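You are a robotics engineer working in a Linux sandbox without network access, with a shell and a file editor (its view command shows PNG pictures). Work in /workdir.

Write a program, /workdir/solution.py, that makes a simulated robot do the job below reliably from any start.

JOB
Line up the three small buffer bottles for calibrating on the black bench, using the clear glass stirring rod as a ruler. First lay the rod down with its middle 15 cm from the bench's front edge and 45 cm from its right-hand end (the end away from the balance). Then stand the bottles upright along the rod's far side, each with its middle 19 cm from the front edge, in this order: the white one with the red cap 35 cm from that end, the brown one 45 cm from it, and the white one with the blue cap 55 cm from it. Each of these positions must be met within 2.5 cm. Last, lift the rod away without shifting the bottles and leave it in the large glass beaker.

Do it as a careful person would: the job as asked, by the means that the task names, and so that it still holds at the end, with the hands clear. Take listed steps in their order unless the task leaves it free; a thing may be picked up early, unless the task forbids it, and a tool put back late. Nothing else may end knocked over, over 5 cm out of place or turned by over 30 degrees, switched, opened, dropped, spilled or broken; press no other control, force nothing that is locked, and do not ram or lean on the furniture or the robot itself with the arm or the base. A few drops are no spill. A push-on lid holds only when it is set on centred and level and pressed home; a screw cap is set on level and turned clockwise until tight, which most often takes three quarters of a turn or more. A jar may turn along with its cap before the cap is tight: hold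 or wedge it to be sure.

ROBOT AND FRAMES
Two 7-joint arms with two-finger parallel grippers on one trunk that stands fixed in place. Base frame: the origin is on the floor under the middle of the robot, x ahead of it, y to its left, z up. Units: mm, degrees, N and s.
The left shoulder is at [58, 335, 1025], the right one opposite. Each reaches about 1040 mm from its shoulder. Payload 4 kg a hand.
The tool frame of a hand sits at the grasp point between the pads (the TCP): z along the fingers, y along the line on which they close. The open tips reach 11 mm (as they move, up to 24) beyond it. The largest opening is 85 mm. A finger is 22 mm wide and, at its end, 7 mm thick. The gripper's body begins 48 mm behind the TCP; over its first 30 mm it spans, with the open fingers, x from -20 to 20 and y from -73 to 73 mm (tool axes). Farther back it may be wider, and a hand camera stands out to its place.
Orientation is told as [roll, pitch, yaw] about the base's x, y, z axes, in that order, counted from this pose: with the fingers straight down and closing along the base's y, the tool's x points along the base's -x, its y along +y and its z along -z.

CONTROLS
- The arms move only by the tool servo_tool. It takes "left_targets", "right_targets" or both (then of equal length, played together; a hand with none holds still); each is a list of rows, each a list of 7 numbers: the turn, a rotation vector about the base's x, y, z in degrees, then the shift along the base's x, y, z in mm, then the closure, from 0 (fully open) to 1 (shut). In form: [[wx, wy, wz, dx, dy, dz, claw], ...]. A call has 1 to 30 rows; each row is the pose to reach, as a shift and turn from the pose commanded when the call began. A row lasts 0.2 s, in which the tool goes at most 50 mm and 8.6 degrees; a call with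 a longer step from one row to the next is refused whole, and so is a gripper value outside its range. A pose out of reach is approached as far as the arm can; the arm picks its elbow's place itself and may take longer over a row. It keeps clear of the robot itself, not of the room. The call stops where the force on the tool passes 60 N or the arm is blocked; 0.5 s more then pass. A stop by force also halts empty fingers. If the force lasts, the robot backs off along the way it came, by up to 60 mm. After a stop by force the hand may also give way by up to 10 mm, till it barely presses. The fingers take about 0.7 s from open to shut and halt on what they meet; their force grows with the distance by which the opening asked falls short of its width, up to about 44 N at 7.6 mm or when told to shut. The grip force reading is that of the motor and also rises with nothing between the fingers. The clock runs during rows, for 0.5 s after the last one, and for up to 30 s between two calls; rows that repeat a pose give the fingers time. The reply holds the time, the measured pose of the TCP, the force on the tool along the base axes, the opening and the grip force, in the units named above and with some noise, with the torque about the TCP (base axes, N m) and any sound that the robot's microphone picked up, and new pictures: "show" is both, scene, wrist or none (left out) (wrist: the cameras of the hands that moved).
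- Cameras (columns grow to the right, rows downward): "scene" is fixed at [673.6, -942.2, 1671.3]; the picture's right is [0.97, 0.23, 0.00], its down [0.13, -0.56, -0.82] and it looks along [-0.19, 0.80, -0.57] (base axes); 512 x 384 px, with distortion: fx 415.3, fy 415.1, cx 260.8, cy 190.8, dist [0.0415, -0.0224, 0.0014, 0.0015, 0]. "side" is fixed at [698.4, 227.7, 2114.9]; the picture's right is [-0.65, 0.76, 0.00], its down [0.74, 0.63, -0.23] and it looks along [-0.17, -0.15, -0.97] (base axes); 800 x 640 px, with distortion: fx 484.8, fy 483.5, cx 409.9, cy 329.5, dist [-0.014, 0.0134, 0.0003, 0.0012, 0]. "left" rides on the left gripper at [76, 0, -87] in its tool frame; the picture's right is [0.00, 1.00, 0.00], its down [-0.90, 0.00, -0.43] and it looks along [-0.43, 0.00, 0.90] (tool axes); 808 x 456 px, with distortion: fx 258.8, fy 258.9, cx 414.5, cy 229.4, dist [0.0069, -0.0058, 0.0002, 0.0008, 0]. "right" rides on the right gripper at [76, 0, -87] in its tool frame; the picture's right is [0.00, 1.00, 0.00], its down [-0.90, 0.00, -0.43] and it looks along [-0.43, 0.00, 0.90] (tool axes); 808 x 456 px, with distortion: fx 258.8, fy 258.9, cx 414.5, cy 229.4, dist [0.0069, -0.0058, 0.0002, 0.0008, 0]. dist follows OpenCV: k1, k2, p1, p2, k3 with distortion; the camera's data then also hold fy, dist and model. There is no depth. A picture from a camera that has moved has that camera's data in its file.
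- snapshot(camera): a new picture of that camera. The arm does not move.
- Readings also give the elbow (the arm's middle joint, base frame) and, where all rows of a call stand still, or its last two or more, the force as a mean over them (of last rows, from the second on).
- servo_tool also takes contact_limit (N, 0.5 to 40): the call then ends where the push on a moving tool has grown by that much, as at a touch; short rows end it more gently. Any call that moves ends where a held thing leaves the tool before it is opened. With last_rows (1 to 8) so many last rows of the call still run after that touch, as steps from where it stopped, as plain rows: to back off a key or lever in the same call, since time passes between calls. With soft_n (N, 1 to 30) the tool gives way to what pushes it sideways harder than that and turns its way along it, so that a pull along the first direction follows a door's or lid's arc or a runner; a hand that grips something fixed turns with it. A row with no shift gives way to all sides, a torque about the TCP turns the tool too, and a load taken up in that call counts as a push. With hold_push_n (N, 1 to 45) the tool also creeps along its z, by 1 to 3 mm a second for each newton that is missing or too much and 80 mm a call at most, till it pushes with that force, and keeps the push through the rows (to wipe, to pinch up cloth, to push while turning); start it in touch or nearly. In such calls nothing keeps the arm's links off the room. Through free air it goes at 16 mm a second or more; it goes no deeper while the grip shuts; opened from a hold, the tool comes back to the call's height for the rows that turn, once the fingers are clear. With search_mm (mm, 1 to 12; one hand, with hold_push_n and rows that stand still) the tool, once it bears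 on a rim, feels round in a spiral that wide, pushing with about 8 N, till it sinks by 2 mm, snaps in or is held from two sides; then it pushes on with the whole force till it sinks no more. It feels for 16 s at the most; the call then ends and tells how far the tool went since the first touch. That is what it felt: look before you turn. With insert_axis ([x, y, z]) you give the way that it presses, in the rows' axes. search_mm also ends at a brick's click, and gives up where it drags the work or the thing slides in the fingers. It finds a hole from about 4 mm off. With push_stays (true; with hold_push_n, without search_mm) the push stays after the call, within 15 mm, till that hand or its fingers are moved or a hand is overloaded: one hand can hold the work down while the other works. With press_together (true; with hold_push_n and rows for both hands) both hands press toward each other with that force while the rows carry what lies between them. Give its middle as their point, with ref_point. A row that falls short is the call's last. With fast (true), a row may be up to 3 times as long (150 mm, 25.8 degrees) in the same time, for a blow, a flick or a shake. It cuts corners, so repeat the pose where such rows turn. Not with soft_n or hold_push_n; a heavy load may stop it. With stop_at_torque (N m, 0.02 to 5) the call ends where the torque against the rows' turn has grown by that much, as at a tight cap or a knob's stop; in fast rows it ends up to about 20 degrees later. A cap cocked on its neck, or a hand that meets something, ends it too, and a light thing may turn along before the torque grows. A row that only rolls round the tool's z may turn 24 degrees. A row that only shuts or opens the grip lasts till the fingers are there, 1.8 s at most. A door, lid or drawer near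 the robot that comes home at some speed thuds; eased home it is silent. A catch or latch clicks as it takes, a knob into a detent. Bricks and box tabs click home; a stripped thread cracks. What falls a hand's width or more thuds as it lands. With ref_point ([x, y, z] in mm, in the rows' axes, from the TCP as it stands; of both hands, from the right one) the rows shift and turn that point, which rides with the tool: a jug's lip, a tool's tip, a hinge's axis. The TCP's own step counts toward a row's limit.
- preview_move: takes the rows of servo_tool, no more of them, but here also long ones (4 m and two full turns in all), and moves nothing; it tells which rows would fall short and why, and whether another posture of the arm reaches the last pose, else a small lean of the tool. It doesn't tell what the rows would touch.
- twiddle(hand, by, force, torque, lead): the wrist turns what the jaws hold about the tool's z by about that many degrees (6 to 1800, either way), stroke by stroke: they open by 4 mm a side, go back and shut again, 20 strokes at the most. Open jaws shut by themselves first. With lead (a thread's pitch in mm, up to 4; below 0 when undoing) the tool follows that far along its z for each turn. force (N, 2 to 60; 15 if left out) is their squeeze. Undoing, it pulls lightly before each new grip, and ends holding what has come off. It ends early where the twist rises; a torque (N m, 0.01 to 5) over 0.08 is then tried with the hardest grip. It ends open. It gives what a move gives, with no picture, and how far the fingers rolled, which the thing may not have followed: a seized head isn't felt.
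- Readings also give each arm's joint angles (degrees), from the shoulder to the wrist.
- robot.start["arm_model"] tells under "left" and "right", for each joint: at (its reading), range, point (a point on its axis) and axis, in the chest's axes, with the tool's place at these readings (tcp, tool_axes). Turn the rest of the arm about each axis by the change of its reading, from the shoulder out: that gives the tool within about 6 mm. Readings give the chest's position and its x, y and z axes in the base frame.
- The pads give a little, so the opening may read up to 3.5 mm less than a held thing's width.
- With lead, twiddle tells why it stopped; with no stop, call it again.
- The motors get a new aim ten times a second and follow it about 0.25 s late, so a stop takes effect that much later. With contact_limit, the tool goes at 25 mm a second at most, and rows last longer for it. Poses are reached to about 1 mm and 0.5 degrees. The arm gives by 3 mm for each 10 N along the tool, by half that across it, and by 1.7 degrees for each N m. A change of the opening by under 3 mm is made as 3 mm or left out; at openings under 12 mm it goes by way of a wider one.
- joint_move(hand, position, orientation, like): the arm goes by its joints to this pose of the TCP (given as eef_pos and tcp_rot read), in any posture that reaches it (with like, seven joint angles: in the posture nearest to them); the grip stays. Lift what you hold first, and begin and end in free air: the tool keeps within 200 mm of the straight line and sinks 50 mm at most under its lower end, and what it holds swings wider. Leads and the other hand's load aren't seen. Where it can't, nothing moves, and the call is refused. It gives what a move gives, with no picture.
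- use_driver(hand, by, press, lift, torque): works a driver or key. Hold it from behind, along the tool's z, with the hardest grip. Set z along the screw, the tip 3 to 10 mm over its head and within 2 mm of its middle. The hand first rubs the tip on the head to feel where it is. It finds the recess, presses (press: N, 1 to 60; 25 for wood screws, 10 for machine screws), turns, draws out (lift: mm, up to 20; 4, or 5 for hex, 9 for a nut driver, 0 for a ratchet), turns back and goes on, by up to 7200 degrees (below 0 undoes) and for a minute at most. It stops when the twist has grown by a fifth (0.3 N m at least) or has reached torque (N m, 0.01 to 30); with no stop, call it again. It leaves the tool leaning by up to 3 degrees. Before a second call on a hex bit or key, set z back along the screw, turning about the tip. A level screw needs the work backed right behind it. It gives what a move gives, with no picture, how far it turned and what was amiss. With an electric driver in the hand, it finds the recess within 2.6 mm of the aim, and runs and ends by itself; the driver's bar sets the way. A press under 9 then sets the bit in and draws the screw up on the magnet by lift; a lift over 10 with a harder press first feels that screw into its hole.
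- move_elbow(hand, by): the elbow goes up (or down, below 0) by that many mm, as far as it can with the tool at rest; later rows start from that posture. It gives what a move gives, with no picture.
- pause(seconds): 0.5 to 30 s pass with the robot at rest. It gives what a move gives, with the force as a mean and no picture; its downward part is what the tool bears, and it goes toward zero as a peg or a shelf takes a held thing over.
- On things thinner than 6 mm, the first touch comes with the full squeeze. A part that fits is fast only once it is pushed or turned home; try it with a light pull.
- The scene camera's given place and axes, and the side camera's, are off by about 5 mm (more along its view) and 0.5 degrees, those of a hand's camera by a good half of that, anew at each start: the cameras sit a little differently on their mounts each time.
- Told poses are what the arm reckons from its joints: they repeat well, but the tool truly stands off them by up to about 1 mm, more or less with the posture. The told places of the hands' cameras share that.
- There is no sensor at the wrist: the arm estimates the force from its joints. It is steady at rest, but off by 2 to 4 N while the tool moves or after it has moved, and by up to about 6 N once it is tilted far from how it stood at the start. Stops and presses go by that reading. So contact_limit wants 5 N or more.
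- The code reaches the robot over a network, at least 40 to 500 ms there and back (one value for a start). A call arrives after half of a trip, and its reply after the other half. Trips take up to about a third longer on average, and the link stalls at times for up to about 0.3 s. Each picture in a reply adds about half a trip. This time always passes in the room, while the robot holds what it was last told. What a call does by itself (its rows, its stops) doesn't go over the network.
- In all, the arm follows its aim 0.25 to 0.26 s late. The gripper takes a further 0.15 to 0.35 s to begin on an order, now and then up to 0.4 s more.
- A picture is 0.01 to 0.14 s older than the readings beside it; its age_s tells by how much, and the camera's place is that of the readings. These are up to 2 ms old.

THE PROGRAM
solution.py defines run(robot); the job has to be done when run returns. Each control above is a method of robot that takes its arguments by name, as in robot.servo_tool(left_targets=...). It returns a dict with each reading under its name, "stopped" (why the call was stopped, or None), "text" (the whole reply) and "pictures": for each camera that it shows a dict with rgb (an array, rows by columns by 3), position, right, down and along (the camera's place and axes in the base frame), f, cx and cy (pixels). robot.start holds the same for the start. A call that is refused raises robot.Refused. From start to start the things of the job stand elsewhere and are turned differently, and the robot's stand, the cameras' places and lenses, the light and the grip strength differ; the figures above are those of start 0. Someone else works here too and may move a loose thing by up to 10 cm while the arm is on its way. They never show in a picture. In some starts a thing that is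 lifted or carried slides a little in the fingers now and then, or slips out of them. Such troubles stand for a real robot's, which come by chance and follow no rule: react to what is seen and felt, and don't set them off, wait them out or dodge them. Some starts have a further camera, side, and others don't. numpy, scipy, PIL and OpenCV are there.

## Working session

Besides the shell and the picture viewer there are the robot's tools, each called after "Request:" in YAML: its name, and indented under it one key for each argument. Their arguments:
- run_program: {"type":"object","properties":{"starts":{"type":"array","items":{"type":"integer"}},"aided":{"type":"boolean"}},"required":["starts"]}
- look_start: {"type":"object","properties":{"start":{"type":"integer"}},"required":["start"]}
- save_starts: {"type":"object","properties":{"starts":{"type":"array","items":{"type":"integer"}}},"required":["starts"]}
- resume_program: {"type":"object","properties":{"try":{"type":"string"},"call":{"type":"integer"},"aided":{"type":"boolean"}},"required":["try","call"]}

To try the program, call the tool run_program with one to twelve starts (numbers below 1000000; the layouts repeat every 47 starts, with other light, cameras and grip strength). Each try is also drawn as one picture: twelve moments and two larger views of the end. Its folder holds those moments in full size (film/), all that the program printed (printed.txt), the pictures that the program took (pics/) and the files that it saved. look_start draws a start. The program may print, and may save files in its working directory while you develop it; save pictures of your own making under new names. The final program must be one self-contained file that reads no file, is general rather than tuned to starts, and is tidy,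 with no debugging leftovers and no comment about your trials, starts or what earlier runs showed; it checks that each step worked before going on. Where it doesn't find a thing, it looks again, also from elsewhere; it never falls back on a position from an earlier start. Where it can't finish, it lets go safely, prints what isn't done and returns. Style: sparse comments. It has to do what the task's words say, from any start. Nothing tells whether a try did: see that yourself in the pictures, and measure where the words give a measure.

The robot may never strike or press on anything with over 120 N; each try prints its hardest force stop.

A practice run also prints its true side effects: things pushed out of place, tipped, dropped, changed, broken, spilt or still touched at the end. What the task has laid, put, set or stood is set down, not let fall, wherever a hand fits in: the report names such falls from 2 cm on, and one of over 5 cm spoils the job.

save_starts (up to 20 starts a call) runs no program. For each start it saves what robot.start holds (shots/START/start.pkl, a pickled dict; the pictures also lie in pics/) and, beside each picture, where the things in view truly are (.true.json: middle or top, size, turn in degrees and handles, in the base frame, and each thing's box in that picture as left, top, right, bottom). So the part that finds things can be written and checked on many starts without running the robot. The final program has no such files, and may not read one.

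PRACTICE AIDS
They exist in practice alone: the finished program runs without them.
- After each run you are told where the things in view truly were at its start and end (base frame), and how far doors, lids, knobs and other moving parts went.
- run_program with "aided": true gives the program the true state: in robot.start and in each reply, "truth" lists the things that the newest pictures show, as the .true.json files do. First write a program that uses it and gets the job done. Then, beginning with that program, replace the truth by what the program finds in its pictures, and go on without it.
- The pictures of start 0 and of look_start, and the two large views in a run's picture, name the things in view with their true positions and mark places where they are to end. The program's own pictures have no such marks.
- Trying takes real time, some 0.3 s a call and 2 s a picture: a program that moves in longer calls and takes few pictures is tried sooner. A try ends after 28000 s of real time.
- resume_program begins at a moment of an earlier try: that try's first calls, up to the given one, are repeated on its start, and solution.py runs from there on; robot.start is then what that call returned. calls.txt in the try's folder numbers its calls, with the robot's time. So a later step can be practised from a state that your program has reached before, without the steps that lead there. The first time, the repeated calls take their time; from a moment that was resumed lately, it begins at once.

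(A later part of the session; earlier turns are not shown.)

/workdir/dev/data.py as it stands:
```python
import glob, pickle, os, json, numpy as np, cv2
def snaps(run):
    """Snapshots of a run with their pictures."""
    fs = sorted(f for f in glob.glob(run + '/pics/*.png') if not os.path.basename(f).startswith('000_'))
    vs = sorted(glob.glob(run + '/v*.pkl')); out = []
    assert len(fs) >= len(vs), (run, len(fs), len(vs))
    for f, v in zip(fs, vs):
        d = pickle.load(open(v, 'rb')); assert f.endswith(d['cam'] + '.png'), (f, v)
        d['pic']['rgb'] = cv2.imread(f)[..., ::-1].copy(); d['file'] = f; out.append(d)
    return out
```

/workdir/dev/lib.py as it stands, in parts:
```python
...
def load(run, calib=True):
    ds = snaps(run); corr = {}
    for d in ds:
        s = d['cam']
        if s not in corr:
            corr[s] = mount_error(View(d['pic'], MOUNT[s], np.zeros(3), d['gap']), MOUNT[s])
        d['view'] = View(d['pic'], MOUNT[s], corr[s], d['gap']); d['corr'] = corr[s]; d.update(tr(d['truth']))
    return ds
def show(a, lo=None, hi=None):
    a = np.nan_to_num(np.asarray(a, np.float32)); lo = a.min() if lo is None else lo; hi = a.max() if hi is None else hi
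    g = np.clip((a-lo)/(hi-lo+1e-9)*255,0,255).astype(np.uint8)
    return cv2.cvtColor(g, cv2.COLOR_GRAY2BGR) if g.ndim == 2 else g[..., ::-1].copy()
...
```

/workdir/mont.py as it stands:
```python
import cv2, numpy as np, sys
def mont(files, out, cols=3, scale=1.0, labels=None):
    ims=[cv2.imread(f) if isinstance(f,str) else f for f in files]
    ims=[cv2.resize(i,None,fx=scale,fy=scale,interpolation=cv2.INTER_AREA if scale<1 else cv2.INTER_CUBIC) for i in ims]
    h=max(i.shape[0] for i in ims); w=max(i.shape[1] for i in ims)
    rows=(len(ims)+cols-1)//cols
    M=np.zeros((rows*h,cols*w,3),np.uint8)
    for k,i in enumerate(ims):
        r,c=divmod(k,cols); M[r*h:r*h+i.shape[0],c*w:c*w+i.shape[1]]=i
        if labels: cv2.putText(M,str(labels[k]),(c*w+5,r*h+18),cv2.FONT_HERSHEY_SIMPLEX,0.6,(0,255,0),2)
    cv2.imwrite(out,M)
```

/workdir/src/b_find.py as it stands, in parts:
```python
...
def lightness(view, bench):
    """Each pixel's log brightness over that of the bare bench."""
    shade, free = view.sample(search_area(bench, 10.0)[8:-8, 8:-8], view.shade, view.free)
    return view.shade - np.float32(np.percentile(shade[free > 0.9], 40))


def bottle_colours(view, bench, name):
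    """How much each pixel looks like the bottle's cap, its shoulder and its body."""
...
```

```bash
cd /workdir; cat src/c_plan.py src/d_arm.py
```

```text
# ---------------------------------------------------------------- planning

def finger_tip(gap):
    """How far the finger tips reach beyond the TCP."""
    return np.sqrt(57.5 ** 2 - (gap / 2 - 5.3) ** 2) - 33.0


def box_points(*spans, pitch=11.0):
    ticks = [np.linspace(lo, hi, int(np.ceil((hi - lo) / pitch)) + 1) for lo, hi in spans]
    points = np.array(list(product(*ticks)))
    return points[((points == points.min(0)) | (points == points.max(0))).any(1)]


def tube_points(radius, heights, count=16):
    return np.array([radius * level(a) + h * Z for h in heights for a in np.arange(count) * 360 / count])


@lru_cache(maxsize=None)
def finger_parts(gap):
    """The outlines of the fingers' links and the palm in the tool frame."""
    y, tip = gap / 2, finger_tip(gap)
    knuckle, driver = np.array([0, y + 26, tip - 50]), np.array([0, 56 + gap / 12, -64 - gap / 4])
    half = [box_points((-11, 11), (y, y + 7), (tip - 38, tip)),
            box_points((-11, 11), (y + 7, y + 13), (tip - 42, tip - 7)),
            box_points((-14, 14), (y + 2, y + 32), (tip - 57, tip - 42)),
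            box_points((-20, 20), (y + 2, y + 13), (-85, tip - 58)),
            np.vstack([box_points((-14, 14), (-7, 7), (-5, 5), pitch=14) + at
                       for at in np.linspace(knuckle, driver, 5)])]
    return [*half, *(part * (1, -1, 1) for part in half), box_points((-16, 16), (-41, 41), (-104, -50), pitch=14)]


@lru_cache(maxsize=None)
def hand_points(gap):
    """The outline of the hand and wrist in the tool frame."""
    return np.vstack([*finger_parts(gap),
                      box_points((-56, -33), (-19, 19), (-121, -85)),
                      box_points((40, 98), (-16, 16), (-125, -85), pitch=14),
                      box_points((36, 80), (-46, 46), (-166, -138), pitch=16),
                      tube_points(38, np.arange(-102, -260, -15)),
                      tube_points(55, (-270, -310, -350))])


def wrist_strain(side, pose):
    """0 for an easy posture, growing towards the joints' limits; infinite out of reach."""
    finger = pose.R[:, 2]
    line = pose.p - WRIST_TO_TCP * finger - SHOULDERS[side]
    span = np.linalg.norm(line)
    if not 290 < span <= REACH + 0.5:
        return np.inf
    hinge = unit(np.cross(Z, line))
    droop = np.degrees(np.arccos((FOREARM ** 2 + span ** 2 - UPPER_ARM ** 2) / (2 * FOREARM * span)))
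    forearm = turn(hinge, droop) @ line / span
    wrist_axis = unit(np.cross(forearm, finger))
    bend, twist, roll = np.degrees(np.arccos(np.clip(
        [forearm @ finger, hinge @ wrist_axis, -pose.R[:, 1] @ wrist_axis], -1, 1)))
    if not 16 < bend < 113 or twist > 125 or roll > 145:
        return np.inf
    return max(0, 35 - bend) / 10 + max(0, twist - 80) / 20 + max(0, roll - 115) / 15


def drawn_in(side, pose, back, reach=REACH):
    """The pose, moved along back as far as is needed to bring it within reach."""
    line = pose.p - WRIST_TO_TCP * pose.R[:, 2] - SHOULDERS[side]
    ahead = -line @ back
    room = reach ** 2 - line @ line + ahead ** 2
    return shifted(pose, back * max(0.0, ahead - np.sqrt(room))) if room > 0 else pose


class Obstacles:
    """What a hand and its load must keep clear of, and what may hide the rod."""

    def __init__(self, bench, bottles, beaker, rod_in_beaker=False):
        self.bench, self.beaker, self.posts, self.boxes = bench, beaker, [], list(KEEP_OUT)
        for name, bottle in bottles.items():
            if bottle.axis[2] > 0.9:
                self.posts += [(bottle.foot, BOTTLE_RADIUS, SHOULDER_HEIGHT),
                               (bottle.foot, CAP_RADIUS[name], BOTTLE_HEIGHT)]
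            else:
                self.posts += [(bottle.foot + s * bottle.axis, BOTTLE_RADIUS + 3, 2 * BOTTLE_RADIUS)
                               for s in (15, 45, 75, 110)]
        if rod_in_beaker:
            self.boxes.append(bench.local(beaker) + [(-95, -95, BEAKER_HEIGHT), (95, 95, 220)])

    def solids(self, with_beaker=True):
        posts, boxes = self.posts, [BALANCE]
        if with_beaker and self.beaker is not None:
            posts, boxes = [*posts, (self.beaker, BEAKER_RADIUS + 3, BEAKER_HEIGHT)], [*boxes, *self.boxes[len(KEEP_OUT):]]
        return ([at + tube_points(radius + 2, (0, height)) for at, radius, height in posts]
                + [np.array([self.bench.point(*corner) for corner in product(*zip(*box))]) for box in boxes])

    def clearance(self, points):
        local = self.bench.local(points)
        gaps = [np.maximum(np.subtract(lo, local), local - hi).max(1).min() for lo, hi in self.boxes]
        rings = [(np.hypot(*(points - at).T[:2]) - radius, height) for at, radius, height in self.posts]
        if self.beaker is not None:
            wall = np.abs(np.hypot(*(points - self.beaker).T[:2]) - BEAKER_RADIUS) - 3
            rings.append((wall, BEAKER_HEIGHT))
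        for out, height in rings:
            gaps.append(np.hypot(np.maximum(out, 0), np.maximum(local[:, 2] - height, 0)).min())
        return min(gaps)

    def cost(self, side, path, outline, least, ample=20.0):
        """What it costs to take the outline along the path; infinite if it can't be done."""
        strain = max(wrist_strain(side, pose) for pose in path)
        poses = path[:1]
        for a, b in zip(path, path[1:]):
            if strain < np.inf:
                leg = between(a, b, 20.0, 8.0)
                strain = max(strain, wrist_strain(side, leg[len(leg) // 2]))
                poses = poses + leg
        room = np.inf
        for pose in poses:
            if strain == np.inf or room < least:
                break
            room = min(room, self.clearance(to_base(pose, outline)))
        return np.inf if room < least else strain + 6 * max(0.0, 1 - room / ample) ** 2

    def route(self, side, start, end, outline, least):
        """Cost and poses of a way that stays low where there is room for it."""
        back, (a, b) = -self.bench.inward, self.bench.local(np.array([start.p, end.p]))
        high = (BEAKER_HEIGHT + 10) * Z
        ways = [(0.0, []),
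                (0.5, [Pose(self.bench.point(b[0], a[1], a[2]), end.R)]),
                (0.5, [Pose(self.bench.point(a[0], b[1], b[2]), start.R)]),
                (1.0, [shifted(start, 70 * back), shifted(end, -60 * back)]),
                (1.5, [shifted(start, 80 * back), shifted(end, 70 * back)]),
                (5.0, [drawn_in(side, shifted(pose, high), back) for pose in (start, end)])]
        best = np.inf, None
        for detour, via in ways:
            if detour < best[0]:
                cost = detour + self.cost(side, [start, *via, end], outline, least)
                if cost < best[0]:
                    best = cost, [*via, end]
        return best


def cheapest(options, complete, most=40):
    """The best (cost, plan) among options (cost, ...), which complete turns into (added cost, plan)."""
    best = np.inf, None
    options = sorted((o for o in options if o[0] < np.inf), key=lambda o: o[0])
    for count, (cost, *option) in enumerate(options):
        if cost >= best[0] or (count >= most and best[1] is not None) or count >= 10 * most:
            break
        added, plan = complete(*option)
        if cost + added < best[0]:
            best = cost + added, plan
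    return best


RodHold = namedtuple("RodHold", "end offset lean roll")
Plan = namedtuple("Plan", "side hold carry")


def rod_grasp(rod, hold):
    """The pose that pinches the lying rod, with the finger tips on the bench.

    The camera faces the given end (1 or -1) and the pinch lies offset towards it. The hand
    leans along the rod and rolls round it, away from the robot.
    """
    axis = hold.end * rod.axis
    R = turn(axis, -hold.roll * np.sign(axis[1])) @ aim(heading(axis), hold.lean)
    sunk = 11 * abs(R[2, 0]) + (ROD_RADIUS + 7) * abs(R[2, 1])
    depth = finger_tip(2 * ROD_RADIUS) + (ROD_RADIUS - sunk) / R[2, 2]
    return Pose(rod.middle + hold.offset * axis - depth * R[:, 2], R)


def rod_approach(side, grasp, bench):
    """From above everything to just over the rod; the middle pose is the one to look from."""
    return [drawn_in(side, shifted(grasp, up * Z), -bench.inward, reach)
            for up, reach in ((175, REACH - 15), (60, REACH), (12, REACH))]


def rod_grasps(room, rod, offsets):
    """Each feasible way to take the rod, as (cost, side, hold)."""
    for side, end, offset, lean in product(SHOULDERS, (1, -1), offsets, (0, -12, 12, -25, 25)):
        feasible = 0
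        for roll in (0, 3, 6, 8, 10, 12, 13, 14, 15, 16):
            hold = RodHold(end, offset, lean, roll)
            grasp = rod_grasp(rod, hold)
            if wrist_strain(side, shifted(grasp, 6 * Z)) == np.inf or roll + abs(lean) / 2 > 16:
                continue
            cost = room.cost(side, [grasp], hand_points(ROD_GAP), 4.0)
            yield cost + (roll / 7) ** 2 + abs(lean) / 12 + (offset / 90) ** 2, side, hold
            feasible += 1
            if feasible == 3 or cost < 0.1:
                break


def plan_rod_move(room, rod, goal):
    """Hold and carrying path that lay the rod at goal."""
    goal = Rod(goal.middle, goal.axis if goal.axis @ rod.axis >= 0 else -goal.axis)
    back, hand = -room.bench.inward, hand_points(ROD_GAP)

    def complete(side, hold):
        grasp = rod_grasp(rod, hold)
        load = to_tool(grasp, rod_points(rod))
        for roll in (0, 3, 6, 9, 12, 15):
            R = rod_grasp(goal, hold._replace(roll=roll)).R
            down = Pose(goal.middle - R @ load.mean(0), R)
            if wrist_strain(side, shifted(down, 25 * Z)) < np.inf:
                break
        else:
            return np.inf, None
        cost = (roll / 9) ** 2 + room.cost(side, [*rod_approach(side, grasp, room.bench), grasp], hand, 4.0) / 2
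        cost += room.cost(side, [*rod_approach(side, down, room.bench), down], hand, 4.0)
        if cost == np.inf:
            return cost, None
        lifted = drawn_in(side, shifted(grasp, 25 * Z + 8 * back), back)
        way_cost, way = room.route(side, lifted, shifted(down, 25 * Z), np.vstack([hand, load]), 4.0)
        return cost + way_cost, way and Plan(side, hold, [lifted, *way, down])

    return cheapest(rod_grasps(room, rod, (0, -25, 25, -50, 50, -75, 75, -100, 100)), complete)[1]


def beaker_poses(beaker, held, azimuth, slant):
    """Poses to look at the beaker, to start down into it and to stand the held rod in it.

    The rod enters at the given slant and ends at RESTING_SLANT, its top towards azimuth.
    """
    ahead = level(azimuth)

    def with_foot_at(foot, lean):
        R = aim(azimuth, 90 - lean + np.degrees(np.arctan2(held.axis[2], held.axis[0])))
        return Pose(foot - R @ (held.middle - held.axis * ROD_LENGTH / 2), R)

    sweep = (BEAKER_HEIGHT - BEAKER_FLOOR) * np.tan(np.radians(RESTING_SLANT))
    return [Pose(beaker - 105 * ahead + (BEAKER_HEIGHT + 130) * Z, aim(azimuth, 42)),
            with_foot_at(beaker - 15 * ahead + (BEAKER_HEIGHT + 25) * Z, slant),
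            with_foot_at(beaker - sweep / 2 * ahead + (BEAKER_FLOOR + 4) * Z, RESTING_SLANT)]


def plan_insertion(room, side, start, held):
    """Cost and (azimuth, slant) of the best way to take the held rod from start into the beaker."""
    outline = np.vstack([hand_points(ROD_GAP), rod_points(held)])

    def complete(way):
        look, above, inside = beaker_poses(room.beaker, held, *way)
        cost = room.cost(side, [look, above], outline, 12.0)
        if cost < np.inf:
            cost += room.cost(side, [start, look], outline, 12.0)
        if cost < np.inf:
            cost += room.cost(side, [above, inside], outline, 4.0, ample=8.0)
        return cost, way

    options = [(max(wrist_strain(side, pose) for pose in beaker_poses(room.beaker, held, *way))
                + abs(way[0] - heading(start.R[:, 0])) / 90 + (RESTING_SLANT - way[1]) / 20, way)
               for way in product(range(-90, 91, 15), (RESTING_SLANT, 15, 5))]
    return cheapest(options, complete, most=5)


def plan_rod_stow(room, rod):
    """Hold and lifting path after which the rod can be stood in the beaker."""
    back, hand = -room.bench.inward, hand_points(ROD_GAP)

    def complete(side, hold):
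        grasp = rod_grasp(rod, hold)
        held = Rod(to_tool(grasp, rod.middle), hold.end * rod.axis @ grasp.R)
        approach = rod_approach(side, grasp, room.bench)
        cost = room.cost(side, [*approach, grasp], hand, 4.0) / 2
        lift = [drawn_in(side, shifted(grasp, up * Z + out * back), back, reach)
                for up, out, reach in ((20, 5, REACH), (80, 40, REACH), (200, 60, REACH - 15))]
        if cost < np.inf:
            cost += room.cost(side, [grasp, *lift], np.vstack([hand, rod_points(held)]), 4.0) / 2
        if cost < np.inf:
            cost += plan_insertion(room, side, lift[-1], held)[0]
        return cost, Plan(side, hold, lift)

    return cheapest(rod_grasps(room, rod, (*range(40, 62, 2), 70, 85, 100)), complete, most=10)[1]


def cap_grasp(foot, azimuth, tilt):
    """The pose that takes a standing bottle by its cap, with the pads clear of the shoulder."""
    R = aim(azimuth, tilt)
    return Pose(foot + (CAP_FOOT + 10.5) * Z - (finger_tip(38) - 12) * R[:, 2], R)


def cap_approach(grasp):
    """From where the bottle is seen aslant, by way of just over its cap, to the grasp."""
    finger = grasp.R[:, 2]
    return [shifted(grasp, 75 * Z - 95 * unit(flat(finger))), shifted(grasp, 14 * Z - 30 * finger), grasp]


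def plan_bottle_move(room, foot, goal):
    """Hold (azimuth, tilt) and carrying path that stand the bottle at goal."""
    hand = hand_points(CAP_GAP)
    body = tube_points(BOTTLE_RADIUS, (0, 45, 90))

    def ways(side, place, tilt):
        straight = heading(place - SHOULDERS[side])
        found = []
        for azimuth in straight + np.arange(-45, 46, 15):
            grasp = cap_grasp(place, azimuth, tilt)
            cost = wrist_strain(side, shifted(grasp, 25 * Z)) + abs(azimuth - straight) / 60
            if cost < np.inf:
                found.append((cost + room.cost(side, cap_approach(grasp), hand, 5.0), azimuth))
        return sorted(found)[:3]

    def complete(side, tilt, azimuth, last_azimuth):
        grasp, down = cap_grasp(foot, azimuth, tilt), cap_grasp(goal, last_azimuth, tilt)
        lifted = shifted(grasp, 25 * Z)
        outline = np.vstack([hand_points(40.0), to_tool(grasp, foot + body)])
        cost, way = room.route(side, lifted, shifted(down, 25 * Z), outline, 4.0)
        return cost, way and Plan(side, (azimuth, tilt), [lifted, *way, down])

    options = [(a[0] + b[0] + abs(tilt - 38) / 15 + abs(a[1] - b[1]) / 90, side, tilt, a[1], b[1])
               for side, tilt in product(SHOULDERS, (22, 30, 38, 46, 54, 62))
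               for a, b in product(ways(side, foot, tilt), ways(side, goal, tilt))]
    return cheapest(options, complete, most=12)[1]


# ---------------------------------------------------------------- motion

class Arm:
    def __init__(self, robot, side):
        self.robot, self.side, self.reading = robot, side, robot.start
        self.outward = np.sign(SHOULDERS[side][1])
        self.opening = self.gap
        self.trail = []  # where the hand has been since it took hold of something
        camera = camera_pose(robot.start["pictures"][side])
        self.mount = Pose(to_tool(self.pose, camera.p), self.pose.R.T @ camera.R)
        self.mount_error = None

    @property
    def pose(self):
        angles = Rotation.from_euler("xyz", self.reading[self.side + "_tcp_rot"], degrees=True)
        return Pose(np.array(self.reading[self.side + "_eef_pos"]), angles.as_matrix() @ np.diag([-1, 1, -1]))

    @property
    def gap(self):
        return self.reading[self.side + "_finger_gap"]

    def play(self, poses, **options):
        """Runs through the poses, one to a row; tells why it was stopped, if it was."""
        claw = float(np.clip(1 - self.opening / FULL_GAP, 0, 1))
        for first in range(0, len(poses), 30):
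            now = self.pose
            rows = [[*map(float, (*turn_between(now.R, q.R), *(q.p - now.p))), claw] for q in poses[first:first + 30]]
            try:
                self.reading = self.robot.servo_tool(**{self.side + "_targets": rows}, **options)
            except self.robot.Refused as refusal:
                raise Setback(f"a move was refused: {refusal}")
            if self.reading["stopped"]:
                return self.reading["stopped"]

    def go(self, *path, step=40.0, **options):
        for pose in path:
            if self.trail:
                self.trail.append(self.pose)
            stopped = self.play(between(self.pose, pose, step, min(7.0, step / 4), ease=True), **options)
            if stopped:
                raise Setback(stopped)
            if np.linalg.norm(self.pose.p - pose.p) > 6 or np.linalg.norm(turn_between(self.pose.R, pose.R)) > 4:
                raise Setback(f"the {self.side} hand fell short of its aim")

    def feel(self, pose, force=6.0, step=1.5):
        """Creeps towards the pose; tells whether something firm stopped the hand on the way."""
        for _ in range(5):
            start = self.pose
            if not self.play(between(start, pose, step, 2.0), contact_limit=force):
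                return False
            if np.linalg.norm(self.pose.p - start.p) < 1.5:
                break
        return True

    def grip(self, opening):
        self.opening = opening
        self.play([self.pose])

    def look(self):
        picture = self.robot.snapshot(camera=self.side)["pictures"][self.side]
        if self.mount_error is None and self.gap < 1:
            self.mount_error = mount_error(View(picture, self.mount, np.zeros(3), self.gap), self.mount)
        return View(picture, self.mount, np.zeros(3) if self.mount_error is None else self.mount_error, self.gap)

    def hover(self, x, y, z):
        """Takes the shut hand to a place on its own side, with the camera over the bench."""
        self.opening = 0.0
        self.go(Pose(np.array([x, y * self.outward, z], float), aim(0, 36)))

    def unwind(self):
        """Turns the camera to the far side, the way that brings the last joint off its end."""
        model = self.robot.start["arm_model"][self.side]
        way = -np.sign(self.reading[self.side + "_joint angles"][6] * model["axis"][6][2])
        if self.pose.R[0, 0] < -0.5:
            self.go(Pose(np.array([470.0, 430.0 * self.outward, 1190.0]), turn(Z, 90 * way) @ self.pose.R))

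    def park(self):
        self.hover(390, 540, 1200)
```

```bash
cd /workdir; cat src/e_job.py; cat dev/harness.py dev/check.py dev/lib.py; cat build.sh
```

```text
# ---------------------------------------------------------------- the job

class Job:
    def __init__(self, robot):
        self.arms = {side: Arm(robot, side) for side in SHOULDERS}
        self.bench = self.felt_height = self.rod = self.beaker = None
        self.bottles, self.stood = {}, {}
        self.lined_up = self.released = self.stowed = False

    def obstacles(self, without=None):
        bottles = {name: bottle for name, bottle in self.bottles.items() if name != without}
        return Obstacles(self.bench, bottles, self.beaker, self.released)

    def arms_in_turn(self):
        """The arm that reaches farther across comes first, so that it gets out of the other's way."""
        return sorted(self.arms.values(), key=lambda arm: arm.pose.p[1] * arm.outward)

    def employ(self, side):
        for arm in self.arms.values():
            if arm.side != side:
                arm.park()
        return self.arms[side]

    def survey(self):
        """Finds everything anew, looking from more and more places until all of it has been seen."""
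        views = []
        for lookout in LOOKOUTS:
            for arm in self.arms_in_turn():
                arm.hover(*lookout)
            views += [arm.look() for arm in self.arms.values()]
            if self.bench is None:
                height = self.felt_height or find_bench_height(views[-2:])
                self.bench = height and find_bench(views, height)
            if self.bench is not None and self.locate(views):
                return
        if self.bench is None:
            raise Setback("the bench was not found")

    def locate(self, views):
        self.bottles = {}
        for name in BOTTLE_PLACES:
            bottle, stood = find_bottle(views, self.bench, name), self.stood.get(name)
            if bottle is not None:
                self.bottles[name] = stood if stood and apart(stood.foot, bottle.foot) < 7 else bottle
        beaker = find_beaker(views, self.bench)
        if beaker is not None:
            self.beaker = beaker
        room = self.obstacles()
        self.stowed = self.released and rod_stands_in(views, self.beaker, room.solids(with_beaker=False))
        self.rod = None if self.stowed else find_lying_rod(views, self.bench, room.solids())
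        self.released = self.released and self.rod is None
        return len(self.bottles) == 3 and beaker is not None and (self.stowed or self.rod is not None)

    def feel_bench(self):
        """Takes the bench's height by a light touch at a free spot; its edges are then to be found anew."""
        arm, room = self.employ("right"), self.obstacles()
        spots = [Pose(self.bench.point(depth, length, finger_tip(0)), aim(0, 0))
                 for depth, length in product((50, 90), (150, 250, 350, 450))]

        def space(pose):
            to_rod = np.hypot(*(rod_points(self.rod) - pose.p).T[:2]).min() if self.rod else np.inf
            return min(room.clearance(to_base(pose, hand_points(0.0))), to_rod, 60.0)

        spot = max(spots, key=space)
        arm.go(shifted(spot, 180 * Z), shifted(spot, 25 * Z))
        touched = arm.feel(shifted(spot, -25 * Z))
        height = arm.pose.p[2] - finger_tip(0)
        arm.go(shifted(spot, 180 * Z))
        self.bench = None
        if not touched:
            raise Setback("the bench top was not where it was seen")
        self.felt_height = height

    def rod_goal(self):
        return Rod(self.bench.point(ROD_PLACE[0] - FINGER_ROOM, ROD_PLACE[1], ROD_RADIUS), self.bench.along)

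    def rod_in_place(self):
        return (self.rod is not None and apart(self.rod.middle, self.rod_goal().middle) < CLOSE_ENOUGH
                and abs(self.rod.axis @ self.bench.inward) < 0.05)

    def bottle_in_place(self, name):
        bottle = self.bottles.get(name)
        return (bottle is not None and bottle.axis[2] > 0.9
                and apart(bottle.foot, self.bench.point(*BOTTLE_PLACES[name])) < CLOSE_ENOUGH)

    def watch_rod(self, arm, slack):
        """The rod's line as the hand sees it now, provided that the rod has stayed where it was."""
        seen = find_lying_rod([arm.look()], self.bench, self.obstacles().solids(), self.rod)
        if seen is not None:
            along = (self.rod.middle - seen.middle) @ seen.axis
            seen = Rod(seen.middle + along * seen.axis, seen.axis)
            if abs(along) < 20 and apart(seen.middle, self.rod.middle) < slack:
                return seen
        raise Setback("the rod is not where it was")

    def watch_bottle(self, arm, name, slack):
        foot = self.bottles[name].foot
        seen = find_bottle([arm.look()], self.bench, name, near=foot)
        if seen is None or apart(seen.foot, foot) > slack:
            raise Setback(f"the {name} bottle is not where it was")
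        return seen

    def take_rod(self, plan):
        arm = self.employ(plan.side)
        arm.opening = ROD_GAP
        arm.go(*rod_approach(arm.side, rod_grasp(self.rod, plan.hold), self.bench)[:2])
        self.rod = self.watch_rod(arm, 10)
        grasp = rod_grasp(self.rod, plan.hold)
        _, look, near = rod_approach(arm.side, grasp, self.bench)
        arm.go(look, step=15.0)
        arm.go(near, step=5.0, contact_limit=10)
        self.watch_rod(arm, 4.5)
        rise = 6.5 * abs(grasp.R[2, 1])  # the lower finger lifts by this as it closes
        arm.feel(shifted(grasp, -3 * Z))
        if arm.pose.p[2] > grasp.p[2] + rise + 3:
            raise Setback("a finger came down on the rod")
        arm.play([Pose(flat(grasp.p) + (arm.pose.p[2] - rise - 0.8) * Z, grasp.R)])
        self.watch_rod(arm, 6)
        arm.grip(0.0)
        if not 3 < arm.gap < 10:
            raise Setback("the fingers missed the rod")
        arm.trail = [arm.pose]
        return arm, grasp

    def set_down(self, arm, pose, opening):
        arm.go(shifted(pose, 14 * Z), step=6.0)
        arm.feel(shifted(pose, -4 * Z))
        arm.grip(opening)
        arm.trail = []

    def lay_rod(self):
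        plan = self.rod and plan_rod_move(self.obstacles(), self.rod, self.rod_goal())
        if plan is None:
            return False
        arm, _ = self.take_rod(plan)
        lifted, *way, down = plan.carry
        arm.go(lifted, step=8.0)
        arm.go(*way, step=20.0)
        self.set_down(arm, down, ROD_GAP)
        high, *low = rod_approach(arm.side, down, self.bench)
        arm.go(*low[::-1], step=12.0)
        arm.go(high)
        return True

    def stand_bottle(self, name):
        goal, bottle = self.bench.point(*BOTTLE_PLACES[name]), self.bottles.get(name)
        plan = bottle and plan_bottle_move(self.obstacles(without=name), bottle.foot, goal)
        if plan is None:
            return False
        arm = self.employ(plan.side)
        arm.opening = CAP_GAP
        arm.go(cap_approach(cap_grasp(bottle.foot, *plan.hold))[0])
        self.bottles[name] = self.watch_bottle(arm, name, 12)
        _, near, grasp = cap_approach(cap_grasp(self.bottles[name].foot, *plan.hold))
        arm.go(near, step=15.0)
        self.watch_bottle(arm, name, 7)
        arm.go(grasp, step=5.0, contact_limit=10)
        self.watch_bottle(arm, name, 7)
        arm.grip(0.0)
        if abs(arm.gap + 1 - 2 * CAP_RADIUS[name]) > 4:
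            raise Setback(f"the fingers missed the {name} bottle's cap")
        arm.trail = [arm.pose]
        lifted, *way, down = plan.carry
        arm.go(lifted, step=8.0)
        arm.go(*way, step=20.0)
        self.set_down(arm, down, CAP_GAP)
        self.stood[name] = Bottle(goal, Z)
        arm.go(*cap_approach(down)[1::-1], step=15.0)
        return True

    def stow_rod(self):
        plan = self.rod and plan_rod_stow(self.obstacles(), self.rod) if self.beaker is not None else None
        if plan is None:
            return False
        arm, grasp = self.take_rod(plan)
        held = Rod(to_tool(grasp, self.rod.middle), plan.hold.end * self.rod.axis @ grasp.R)
        arm.go(plan.carry[0], step=6.0)
        arm.go(*plan.carry[1:], step=20.0)
        above, inside = self.aim_at_beaker(arm, held)
        arm.go(above, step=20.0)
        arm.trail.append(arm.pose)
        arm.feel(inside, force=8.0, step=5.0)
        if arm.pose.p[2] > inside.p[2] + 30:
            raise Setback("the rod did not go down into the beaker")
        self.released = arm.gap > 3
        arm.grip(30.0)
        arm.trail = []
        arm.go(shifted(arm.pose, 15 * Z - 60 * inside.R[:, 2]), step=12.0)
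        arm.go(shifted(arm.pose, 70 * Z - 30 * flat(inside.R[:, 2])))
        return True

    def aim_at_beaker(self, arm, held):
        """Takes the held rod to where the hand sees the beaker; gives the poses above and in it."""
        for _ in range(3):
            way = plan_insertion(self.obstacles(), arm.side, arm.pose, held)[1]
            if way is None:
                break
            arm.go(beaker_poses(self.beaker, held, *way)[0], step=25.0)
            expected, seen = self.beaker, find_beaker([arm.look()], self.bench, near=self.beaker)
            if seen is None:
                break
            self.beaker = seen
            if apart(seen, expected) < 10:
                return beaker_poses(seen, held, *way)[1:]
        raise Setback("there is no clear way into the beaker")

    def withdraw(self, arm):
        """Puts back what the hand still holds and brings the hand up clear of the bench."""
        if arm.trail and arm.gap > 3:
            first, *rest = arm.trail
            arm.trail = []
            arm.go(*rest[:0:-1], step=20.0)
            self.set_down(arm, first, arm.gap + 15)
        arm.trail = []
        start, clear = arm.pose, (self.felt_height or -np.inf) + 200
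        if start.p[2] < clear:
            arm.grip(max(arm.opening, arm.gap + 15) if arm.opening < 1 else arm.opening)
            up = clear - start.p[2]
            arm.go(*(drawn_in(arm.side, shifted(start, h * Z), -X) for h in (up / 3, up)), step=15.0)

    def undone(self):
        """What is still to do, in order, as (words, step); a step tells whether it had a way."""
        steps = [(f"standing the {name} bottle in its place", partial(self.stand_bottle, name))
                 for name in BOTTLE_PLACES if not self.bottle_in_place(name)]
        if not self.lined_up and not self.rod_in_place():
            steps.insert(0, ("laying the rod down as a ruler", self.lay_rod))
        self.lined_up = self.lined_up or not steps
        if not self.stowed:
            steps.append(("leaving the rod in the beaker", self.stow_rod))
        return steps

    def work(self):
        for arm in self.arms.values():
            arm.unwind()
        for _ in range(16):
            try:
                self.survey()
                if self.felt_height is None:
                    self.feel_bench()
                    continue
                steps = self.undone()
                if not any(step() for _, step in steps):
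                    break
            except Setback as setback:
                print("Trying again:", setback)
                for arm in self.arms_in_turn():
                    self.withdraw(arm)
        for arm in self.arms_in_turn():
            arm.park()
        for words, _ in self.undone():
            print("Not done:", words)


def run(robot):
    Job(robot).work()


# ======== development harness
import pickle as _pk, time as _time
_NAMES = {'acid buffer bottle': 'red', 'neutral buffer bottle': 'brown', 'alkaline buffer bottle': 'blue', 'stirring rod': 'rod', 'large beaker': 'beaker', 'balance bench top': 'bench'}
class _Spy:
    def __init__(s, robot):
        s.r = robot; s.start = robot.start; s.Refused = robot.Refused; s.truth = {}; s.last = dict(robot.start); s.n = 0; s.calls = 0
        s.log = open('log.txt', 'w'); s.see(robot.start); s.tag = ''
    def see(s, rep):
        s.last.update(rep); s.seen = set()
        for t in rep.get('truth') or []:
            if t['name'] in _NAMES:
                k = _NAMES[t['name']]; o = s.truth.get(k)
                if o and k != 'bench' and (np.abs(np.subtract(o['centre'], t['centre'])).max() > 1 or (k != 'rod' and abs(o['tilt'] - t['tilt']) > 1)):
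                    print('      ~', k, o['centre'], '->', t['centre'], t['yaw'], t['tilt'], t['foot_top_z'], file=s.log, flush=True)
                s.truth[k] = t; s.seen.add(k)
    def __getattr__(s, name):
        def call(**kw):
            import inspect
            who = [f.function for f in inspect.stack()[1:7] if f.function not in ('play', 'go', 'call', 'run', 'work', 'next_step', '<module>', '_run_code', '_run_module_as_main')]
            rep = getattr(s.r, name)(**kw); s.see(rep); s.calls += 1
            if name == 'snapshot':
                h = kw['camera']; s.n += 1
                d = dict(pic=rep['pictures'][h], cam=h, truth=dict(s.truth), seen=s.seen, who=who, n=s.n)
                if h in ('left', 'right'): d.update(pos=s.last[h + '_eef_pos'], rot=s.last[h + '_tcp_rot'], gap=s.last[h + '_finger_gap'])
                d['pic'] = dict(d['pic'], rgb=None); d['call'] = s.calls
                _pk.dump(d, open(f'v{s.n:03d}.pkl', 'wb'))
                print(s.calls, 'snap', s.n, h, who[1:3], file=s.log, flush=True)
            elif name != 'preview_move':
                h = kw.get('hand') or ('left' if 'left_targets' in kw else 'right'); l = s.last
                print(s.calls, l['clock'], h[0], who[:2], l[h + '_eef_pos'], l[h + '_tcp_rot'], 'F', l[h + '_force'], 'gap', l[h + '_finger_gap'], 'q', [round(a) for a in l[h + '_joint angles']], (rep['stopped'] or '')[:110], [x for x in rep['text'].split('\n') if 'sound' in x or 'heard' in x], file=s.log, flush=True)
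            else: print(s.calls, 'preview', rep['text'], file=s.log, flush=True)
            return rep
        return call

LOG = []
def second(sc, r):
    sc = sc.copy(); i, j = peak(sc); sc[max(0, i - r):i + r, max(0, j - r):j + r] = -1; return sc.max()
np.set_printoptions(precision=1, suppress=True, linewidth=200)
def _note(*a):
    s = ' '.join('/'.join(x if isinstance(x, str) else f'{x:.2f}' for x in l) for l in LOG); LOG.clear()
    print('      #', *a, '|', s, file=_SPY[0].log, flush=True)
_SPY = []
def _wrap(fn, key):
    def f(*a, **k):
        out = fn(*a, **k); n = key or a[2]; T = _SPY[0].truth.get(n)
        p = out if out is None or n == 'beaker' else out[0]
        e = None if p is None else (p[:2] - T['centre'][:2]) if T else p[:2]
        _note(n, len(a[0]), 'err', e, *( [round(heading(out.axis), 1)] if out is not None and n == 'rod' else []), *([round(float(out.axis[2]), 1)] if out is not None and key is None else []))
        return out
    return f
find_bottle, find_beaker, find_lying_rod = _wrap(find_bottle, None), _wrap(find_beaker, 'beaker'), _wrap(find_lying_rod, 'rod')
_fb = find_bench
def find_bench(views, h):
    b = _fb(views, h); T = _SPY[0].truth.get('bench')
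    _note('bench', b and (b.point(190, 450) - ((T['top'][0] - 40, T['top'][1] - 50, 835) if T else 0))); return b
_rs = rod_stands_in
def rod_stands_in(*a):
    r = _rs(*a); _note('stands', r); return r
_si = Setback.__init__
def _init(self, msg): _si(self, msg); _note('SETBACK', msg)
Setback.__init__ = _init
_run = run
def run(robot):
    _SPY.append(_Spy(robot)); _run(_SPY[0])
import sys, json, glob, time, os, pickle
sys.path.insert(0,'/workdir/dev'); sys.path.insert(0,'/workdir')
from data import snaps; from mont import mont
for _f in ('a_head','b_view','b_find','c_plan'):
    if os.path.exists(f'/workdir/src/{_f}.py'): exec(compile(open(f'/workdir/src/{_f}.py').read(), _f, 'exec'), globals())
LOG = []
def second(sc,r):
    sc=sc.copy(); i,j=peak(sc); sc[max(0,i-r):i+r,max(0,j-r):j+r]=-1; return sc.max()
np.set_printoptions(precision=1,suppress=True,linewidth=200)
_st = pickle.load(open('/workdir/shots/0/start.pkl','rb'))
def _mount(side):
    R = Rotation.from_euler('xyz', _st[side+'_tcp_rot'], degrees=True).as_matrix() @ np.diag([-1,1,-1]); P = Pose(np.array(_st[side+'_eef_pos']), R)
    c = camera_pose(_st['pictures'][side]); return Pose(to_tool(P, c.p), R.T @ c.R)
MOUNT = {s: _mount(s) for s in SHOULDERS}
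def tr(T):
    b=T['bench']['top']; bench=Bench(np.array([b[0]-230,b[1]-500,835.]),X)
    f=lambda n:np.array([*T[n]['centre'][:2],835.]) if n in T else None
    return dict(bench=bench,bottles={k:Bottle(f(k),Z) for k in BOTTLE_PLACES},beaker=f('beaker'),rod=Rod(np.array(T['rod']['centre'],float)+(0,0,.5),level(T['rod']['yaw'])))
def load(run, calib=True):
    ds = snaps(run); corr = {}
    for d in ds:
        s = d['cam']
        if s not in corr:
            corr[s] = mount_error(View(d['pic'], MOUNT[s], np.zeros(3), d['gap']), MOUNT[s])
        d['view'] = View(d['pic'], MOUNT[s], corr[s], d['gap']); d['corr'] = corr[s]; d.update(tr(d['truth']))
    return ds
def show(a, lo=None, hi=None):
    a = np.nan_to_num(np.asarray(a, np.float32)); lo = a.min() if lo is None else lo; hi = a.max() if hi is None else hi
    g = np.clip((a-lo)/(hi-lo+1e-9)*255,0,255).astype(np.uint8)
    return cv2.cvtColor(g, cv2.COLOR_GRAY2BGR) if g.ndim == 2 else g[..., ::-1].copy()
RUNS = lambda p: sorted(glob.glob('/workdir/runs/'+p))
#!/bin/bash
cd /workdir
F="src/a_head.py src/b_view.py src/b_find.py src/c_plan.py src/d_arm.py src/e_job.py"
if [ "$1" = final ]; then cat $F | grep -v '#DEV$' > solution.py; else cat $F dev/harness.py dev/check.py > solution.py; fi
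python3 -c "import ast;ast.parse(open('/workdir/solution.py').read())"
```

```bash
cd /workdir; for s in 59 60 66; do echo == $s; grep '#' runs/013_start$s/log.txt | grep -n 'blue\|SETBACK' | head -24; done
```

```text
== 59
4:      # blue 2 err [7.  2.5] 1.0 | blue/0.96/0.53
10:      # blue 2 err [1.3 1.6] 1.0 | blue/0.96/0.49
18:      # blue 2 err [1.9 1.6] 1.0 | blue/0.96/0.48
26:      # blue 2 err [1.3 2.2] 1.0 | blue/0.96/0.47
34:      # blue 2 err [1.9 2.2] 1.0 | blue/0.96/0.49
37:      # blue 1 err [2.3 0.2] 1.0 | blue/0.95/0.47
38:      # blue 1 err None | blue/0.58/0.52
39:      # SETBACK the blue bottle is not where it was | 
42:      # blue 2 err [2.  1.6] 1.0 | blue/0.96/0.49
45:      # blue 1 err [2.4 0.8] 1.0 | blue/0.95/0.47
46:      # blue 1 err None | blue/0.59/0.51
47:      # SETBACK the blue bottle is not where it was | 
50:      # blue 2 err [2.  1.6] 1.0 | blue/0.96/0.49
53:      # blue 1 err [2.4 0.2] 1.0 | blue/0.95/0.47
54:      # blue 1 err None | blue/0.57/0.49
55:      # SETBACK the blue bottle is not where it was | 
58:      # blue 2 err [1.9 1.6] 1.0 | blue/0.96/0.48
61:      # blue 1 err [2.3 0.8] 1.0 | blue/0.95/0.48
62:      # blue 1 err None | blue/0.55/0.50
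63:      # SETBACK the blue bottle is not where it was | 
66:      # blue 2 err [1.3 2.2] 1.0 | blue/0.96/0.49
69:      # blue 1 err [2.3 0.2] 1.0 | blue/0.95/0.49
70:      # blue 1 err None | blue/0.59/0.54
71:      # SETBACK the blue bottle is not where it was | 
== 60
4:      # blue 2 err [2.3 1.1] 1.0 | blue/0.97/0.53
10:      # blue 2 err [1.4 1.2] 1.0 | blue/0.97/0.50
18:      # blue 2 err [1.4 1.2] 1.0 | blue/0.97/0.51
26:      # blue 2 err [1.4 1.2] 1.0 | blue/0.97/0.50
34:      # blue 2 err [1.4 1.2] 1.0 | blue/0.97/0.52
37:      # blue 1 err [2.4 1. ] 1.0 | blue/0.96/0.46
38:      # blue 1 err [4.  0.2] 1.0 | blue/0.73/0.59
39:      # blue 1 err None | blue/0.69/0.44
40:      # SETBACK the blue bottle is not where it was | 
43:      # blue 2 err [2.  1.2] 1.0 | blue/0.97/0.50
46:      # blue 1 err [1.8 1. ] 1.0 | blue/0.96/0.47
47:      # blue 1 err [4.  0.2] 1.0 | blue/0.72/0.56
48:      # blue 1 err None | blue/0.69/0.44
49:      # SETBACK the blue bottle is not where it was | 
52:      # blue 2 err [1.4 1.2] 1.0 | blue/0.97/0.50
55:      # blue 1 err [2.4 1. ] 1.0 | blue/0.97/0.45
56:      # blue 1 err [ 4.  -0.4] 1.0 | blue/0.71/0.58
57:      # blue 1 err None | blue/0.68/0.44
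58:      # SETBACK the blue bottle is not where it was | 
61:      # blue 2 err [1.4 1.2] 1.0 | blue/0.97/0.51
64:      # blue 1 err [1.8 0.4] 1.0 | blue/0.96/0.46
65:      # blue 1 err [ 4.  -0.4] 1.0 | blue/0.74/0.59
66:      # blue 1 err None | blue/0.68/0.44
67:      # SETBACK the blue bottle is not where it was | 
== 66
4:      # blue 2 err [0.5 0.1] 1.0 | blue/0.97/0.47
10:      # blue 2 err [ 1.2 -0.1] 1.0 | blue/0.97/0.50
18:      # blue 2 err [ 1.2 -0.1] 1.0 | blue/0.97/0.50
26:      # blue 2 err [ 1.2 -0.1] 1.0 | blue/0.97/0.50
34:      # blue 2 err [ 1.8 -0.1] 1.0 | blue/0.97/0.49
37:      # blue 1 err [1.6 0.3] 1.0 | blue/0.96/0.45
38:      # blue 1 err [0.8 0.7] 1.0 | blue/0.77/0.53
39:      # blue 1 err None | blue/0.59/0.40
40:      # SETBACK the blue bottle is not where it was | 
43:      # blue 2 err [ 1.2 -0.1] 1.0 | blue/0.97/0.51
46:      # blue 1 err [1.6 0.3] 1.0 | blue/0.96/0.45
47:      # blue 1 err [0.8 0.7] 1.0 | blue/0.76/0.52
48:      # blue 1 err None | blue/0.57/0.42
49:      # SETBACK the blue bottle is not where it was | 
52:      # blue 2 err [ 1.2 -0.1] 1.0 | blue/0.97/0.51
55:      # blue 1 err [1.6 0.9] 1.0 | blue/0.96/0.45
56:      # blue 1 err [0.8 0.7] 1.0 | blue/0.74/0.51
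57:      # blue 1 err None | blue/0.59/0.42
58:      # SETBACK the blue bottle is not where it was | 
61:      # blue 2 err [ 1.8 -0.1] 1.0 | blue/0.97/0.49
64:      # blue 1 err [1.  0.3] 1.0 | blue/0.96/0.43
65:      # blue 1 err [0.8 0.7] 1.0 | blue/0.73/0.51
66:      # blue 1 err None | blue/0.58/0.41
67:      # SETBACK the blue bottle is not where it was | 
```

```bash
cd /workdir; cat dev/mont.py dev/data.py; cat > /tmp/a1.py <<'E'
import sys; sys.path.insert(0,'/workdir/dev')
from lib import *
ims=[]
for r in ['013_start59','013_start60','013_start66']:
    ds=load('/workdir/runs/'+r)
    k=[i for i,d in enumerate(ds) if 'watch_bottle' in d['who']]
    d=[ds[i] for i in k[6:9]]
    d=d[1]
    v=d['view']; b=d['bench']
    cap,sh,body=bottle_colours(v,b,'blue')
    red, blue = (np.log(v.rgb[..., k] / v.rgb[..., 1]) for k in (0, 2))
    l=lightness(v,b)
    print(r,d['n'],d['who'],np.median(v.picture['rgb'],axis=(0,1)))
    ims+= [v.picture['rgb'][...,::-1].copy(),show(cap,0,1),show(body,0,1)]
rows=[np.hstack([cv2.resize(i,(606,342)) for i in ims[k:k+3]]) for k in (0,3,6)]
cv2.imwrite('/workdir/view/a1.png',np.vstack(rows))
E
python3 /tmp/a1.py
```

```text
import glob, pickle, os, json, numpy as np, cv2
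def snaps(run):
    """Snapshots of a run with their pictures."""
    fs = sorted(f for f in glob.glob(run + '/pics/*.png') if not os.path.basename(f).startswith('000_'))
    vs = sorted(glob.glob(run + '/v*.pkl')); out = []
    assert len(fs) >= len(vs), (run, len(fs), len(vs))
    for f, v in zip(fs, vs):
        d = pickle.load(open(v, 'rb')); assert f.endswith(d['cam'] + '.png'), (f, v)
        d['pic']['rgb'] = cv2.imread(f)[..., ::-1].copy(); d['file'] = f; out.append(d)
    return out
013_start59 21 ['look', 'watch_bottle', 'stand_bottle', '<genexpr>'] [68. 65. 64.]
013_start60 21 ['look', 'watch_bottle', 'stand_bottle', '<genexpr>'] [48. 46. 43.]
013_start66 21 ['look', 'watch_bottle', 'stand_bottle', '<genexpr>'] [57. 53. 49.]cat: dev/mont.py: No such file or directory
```

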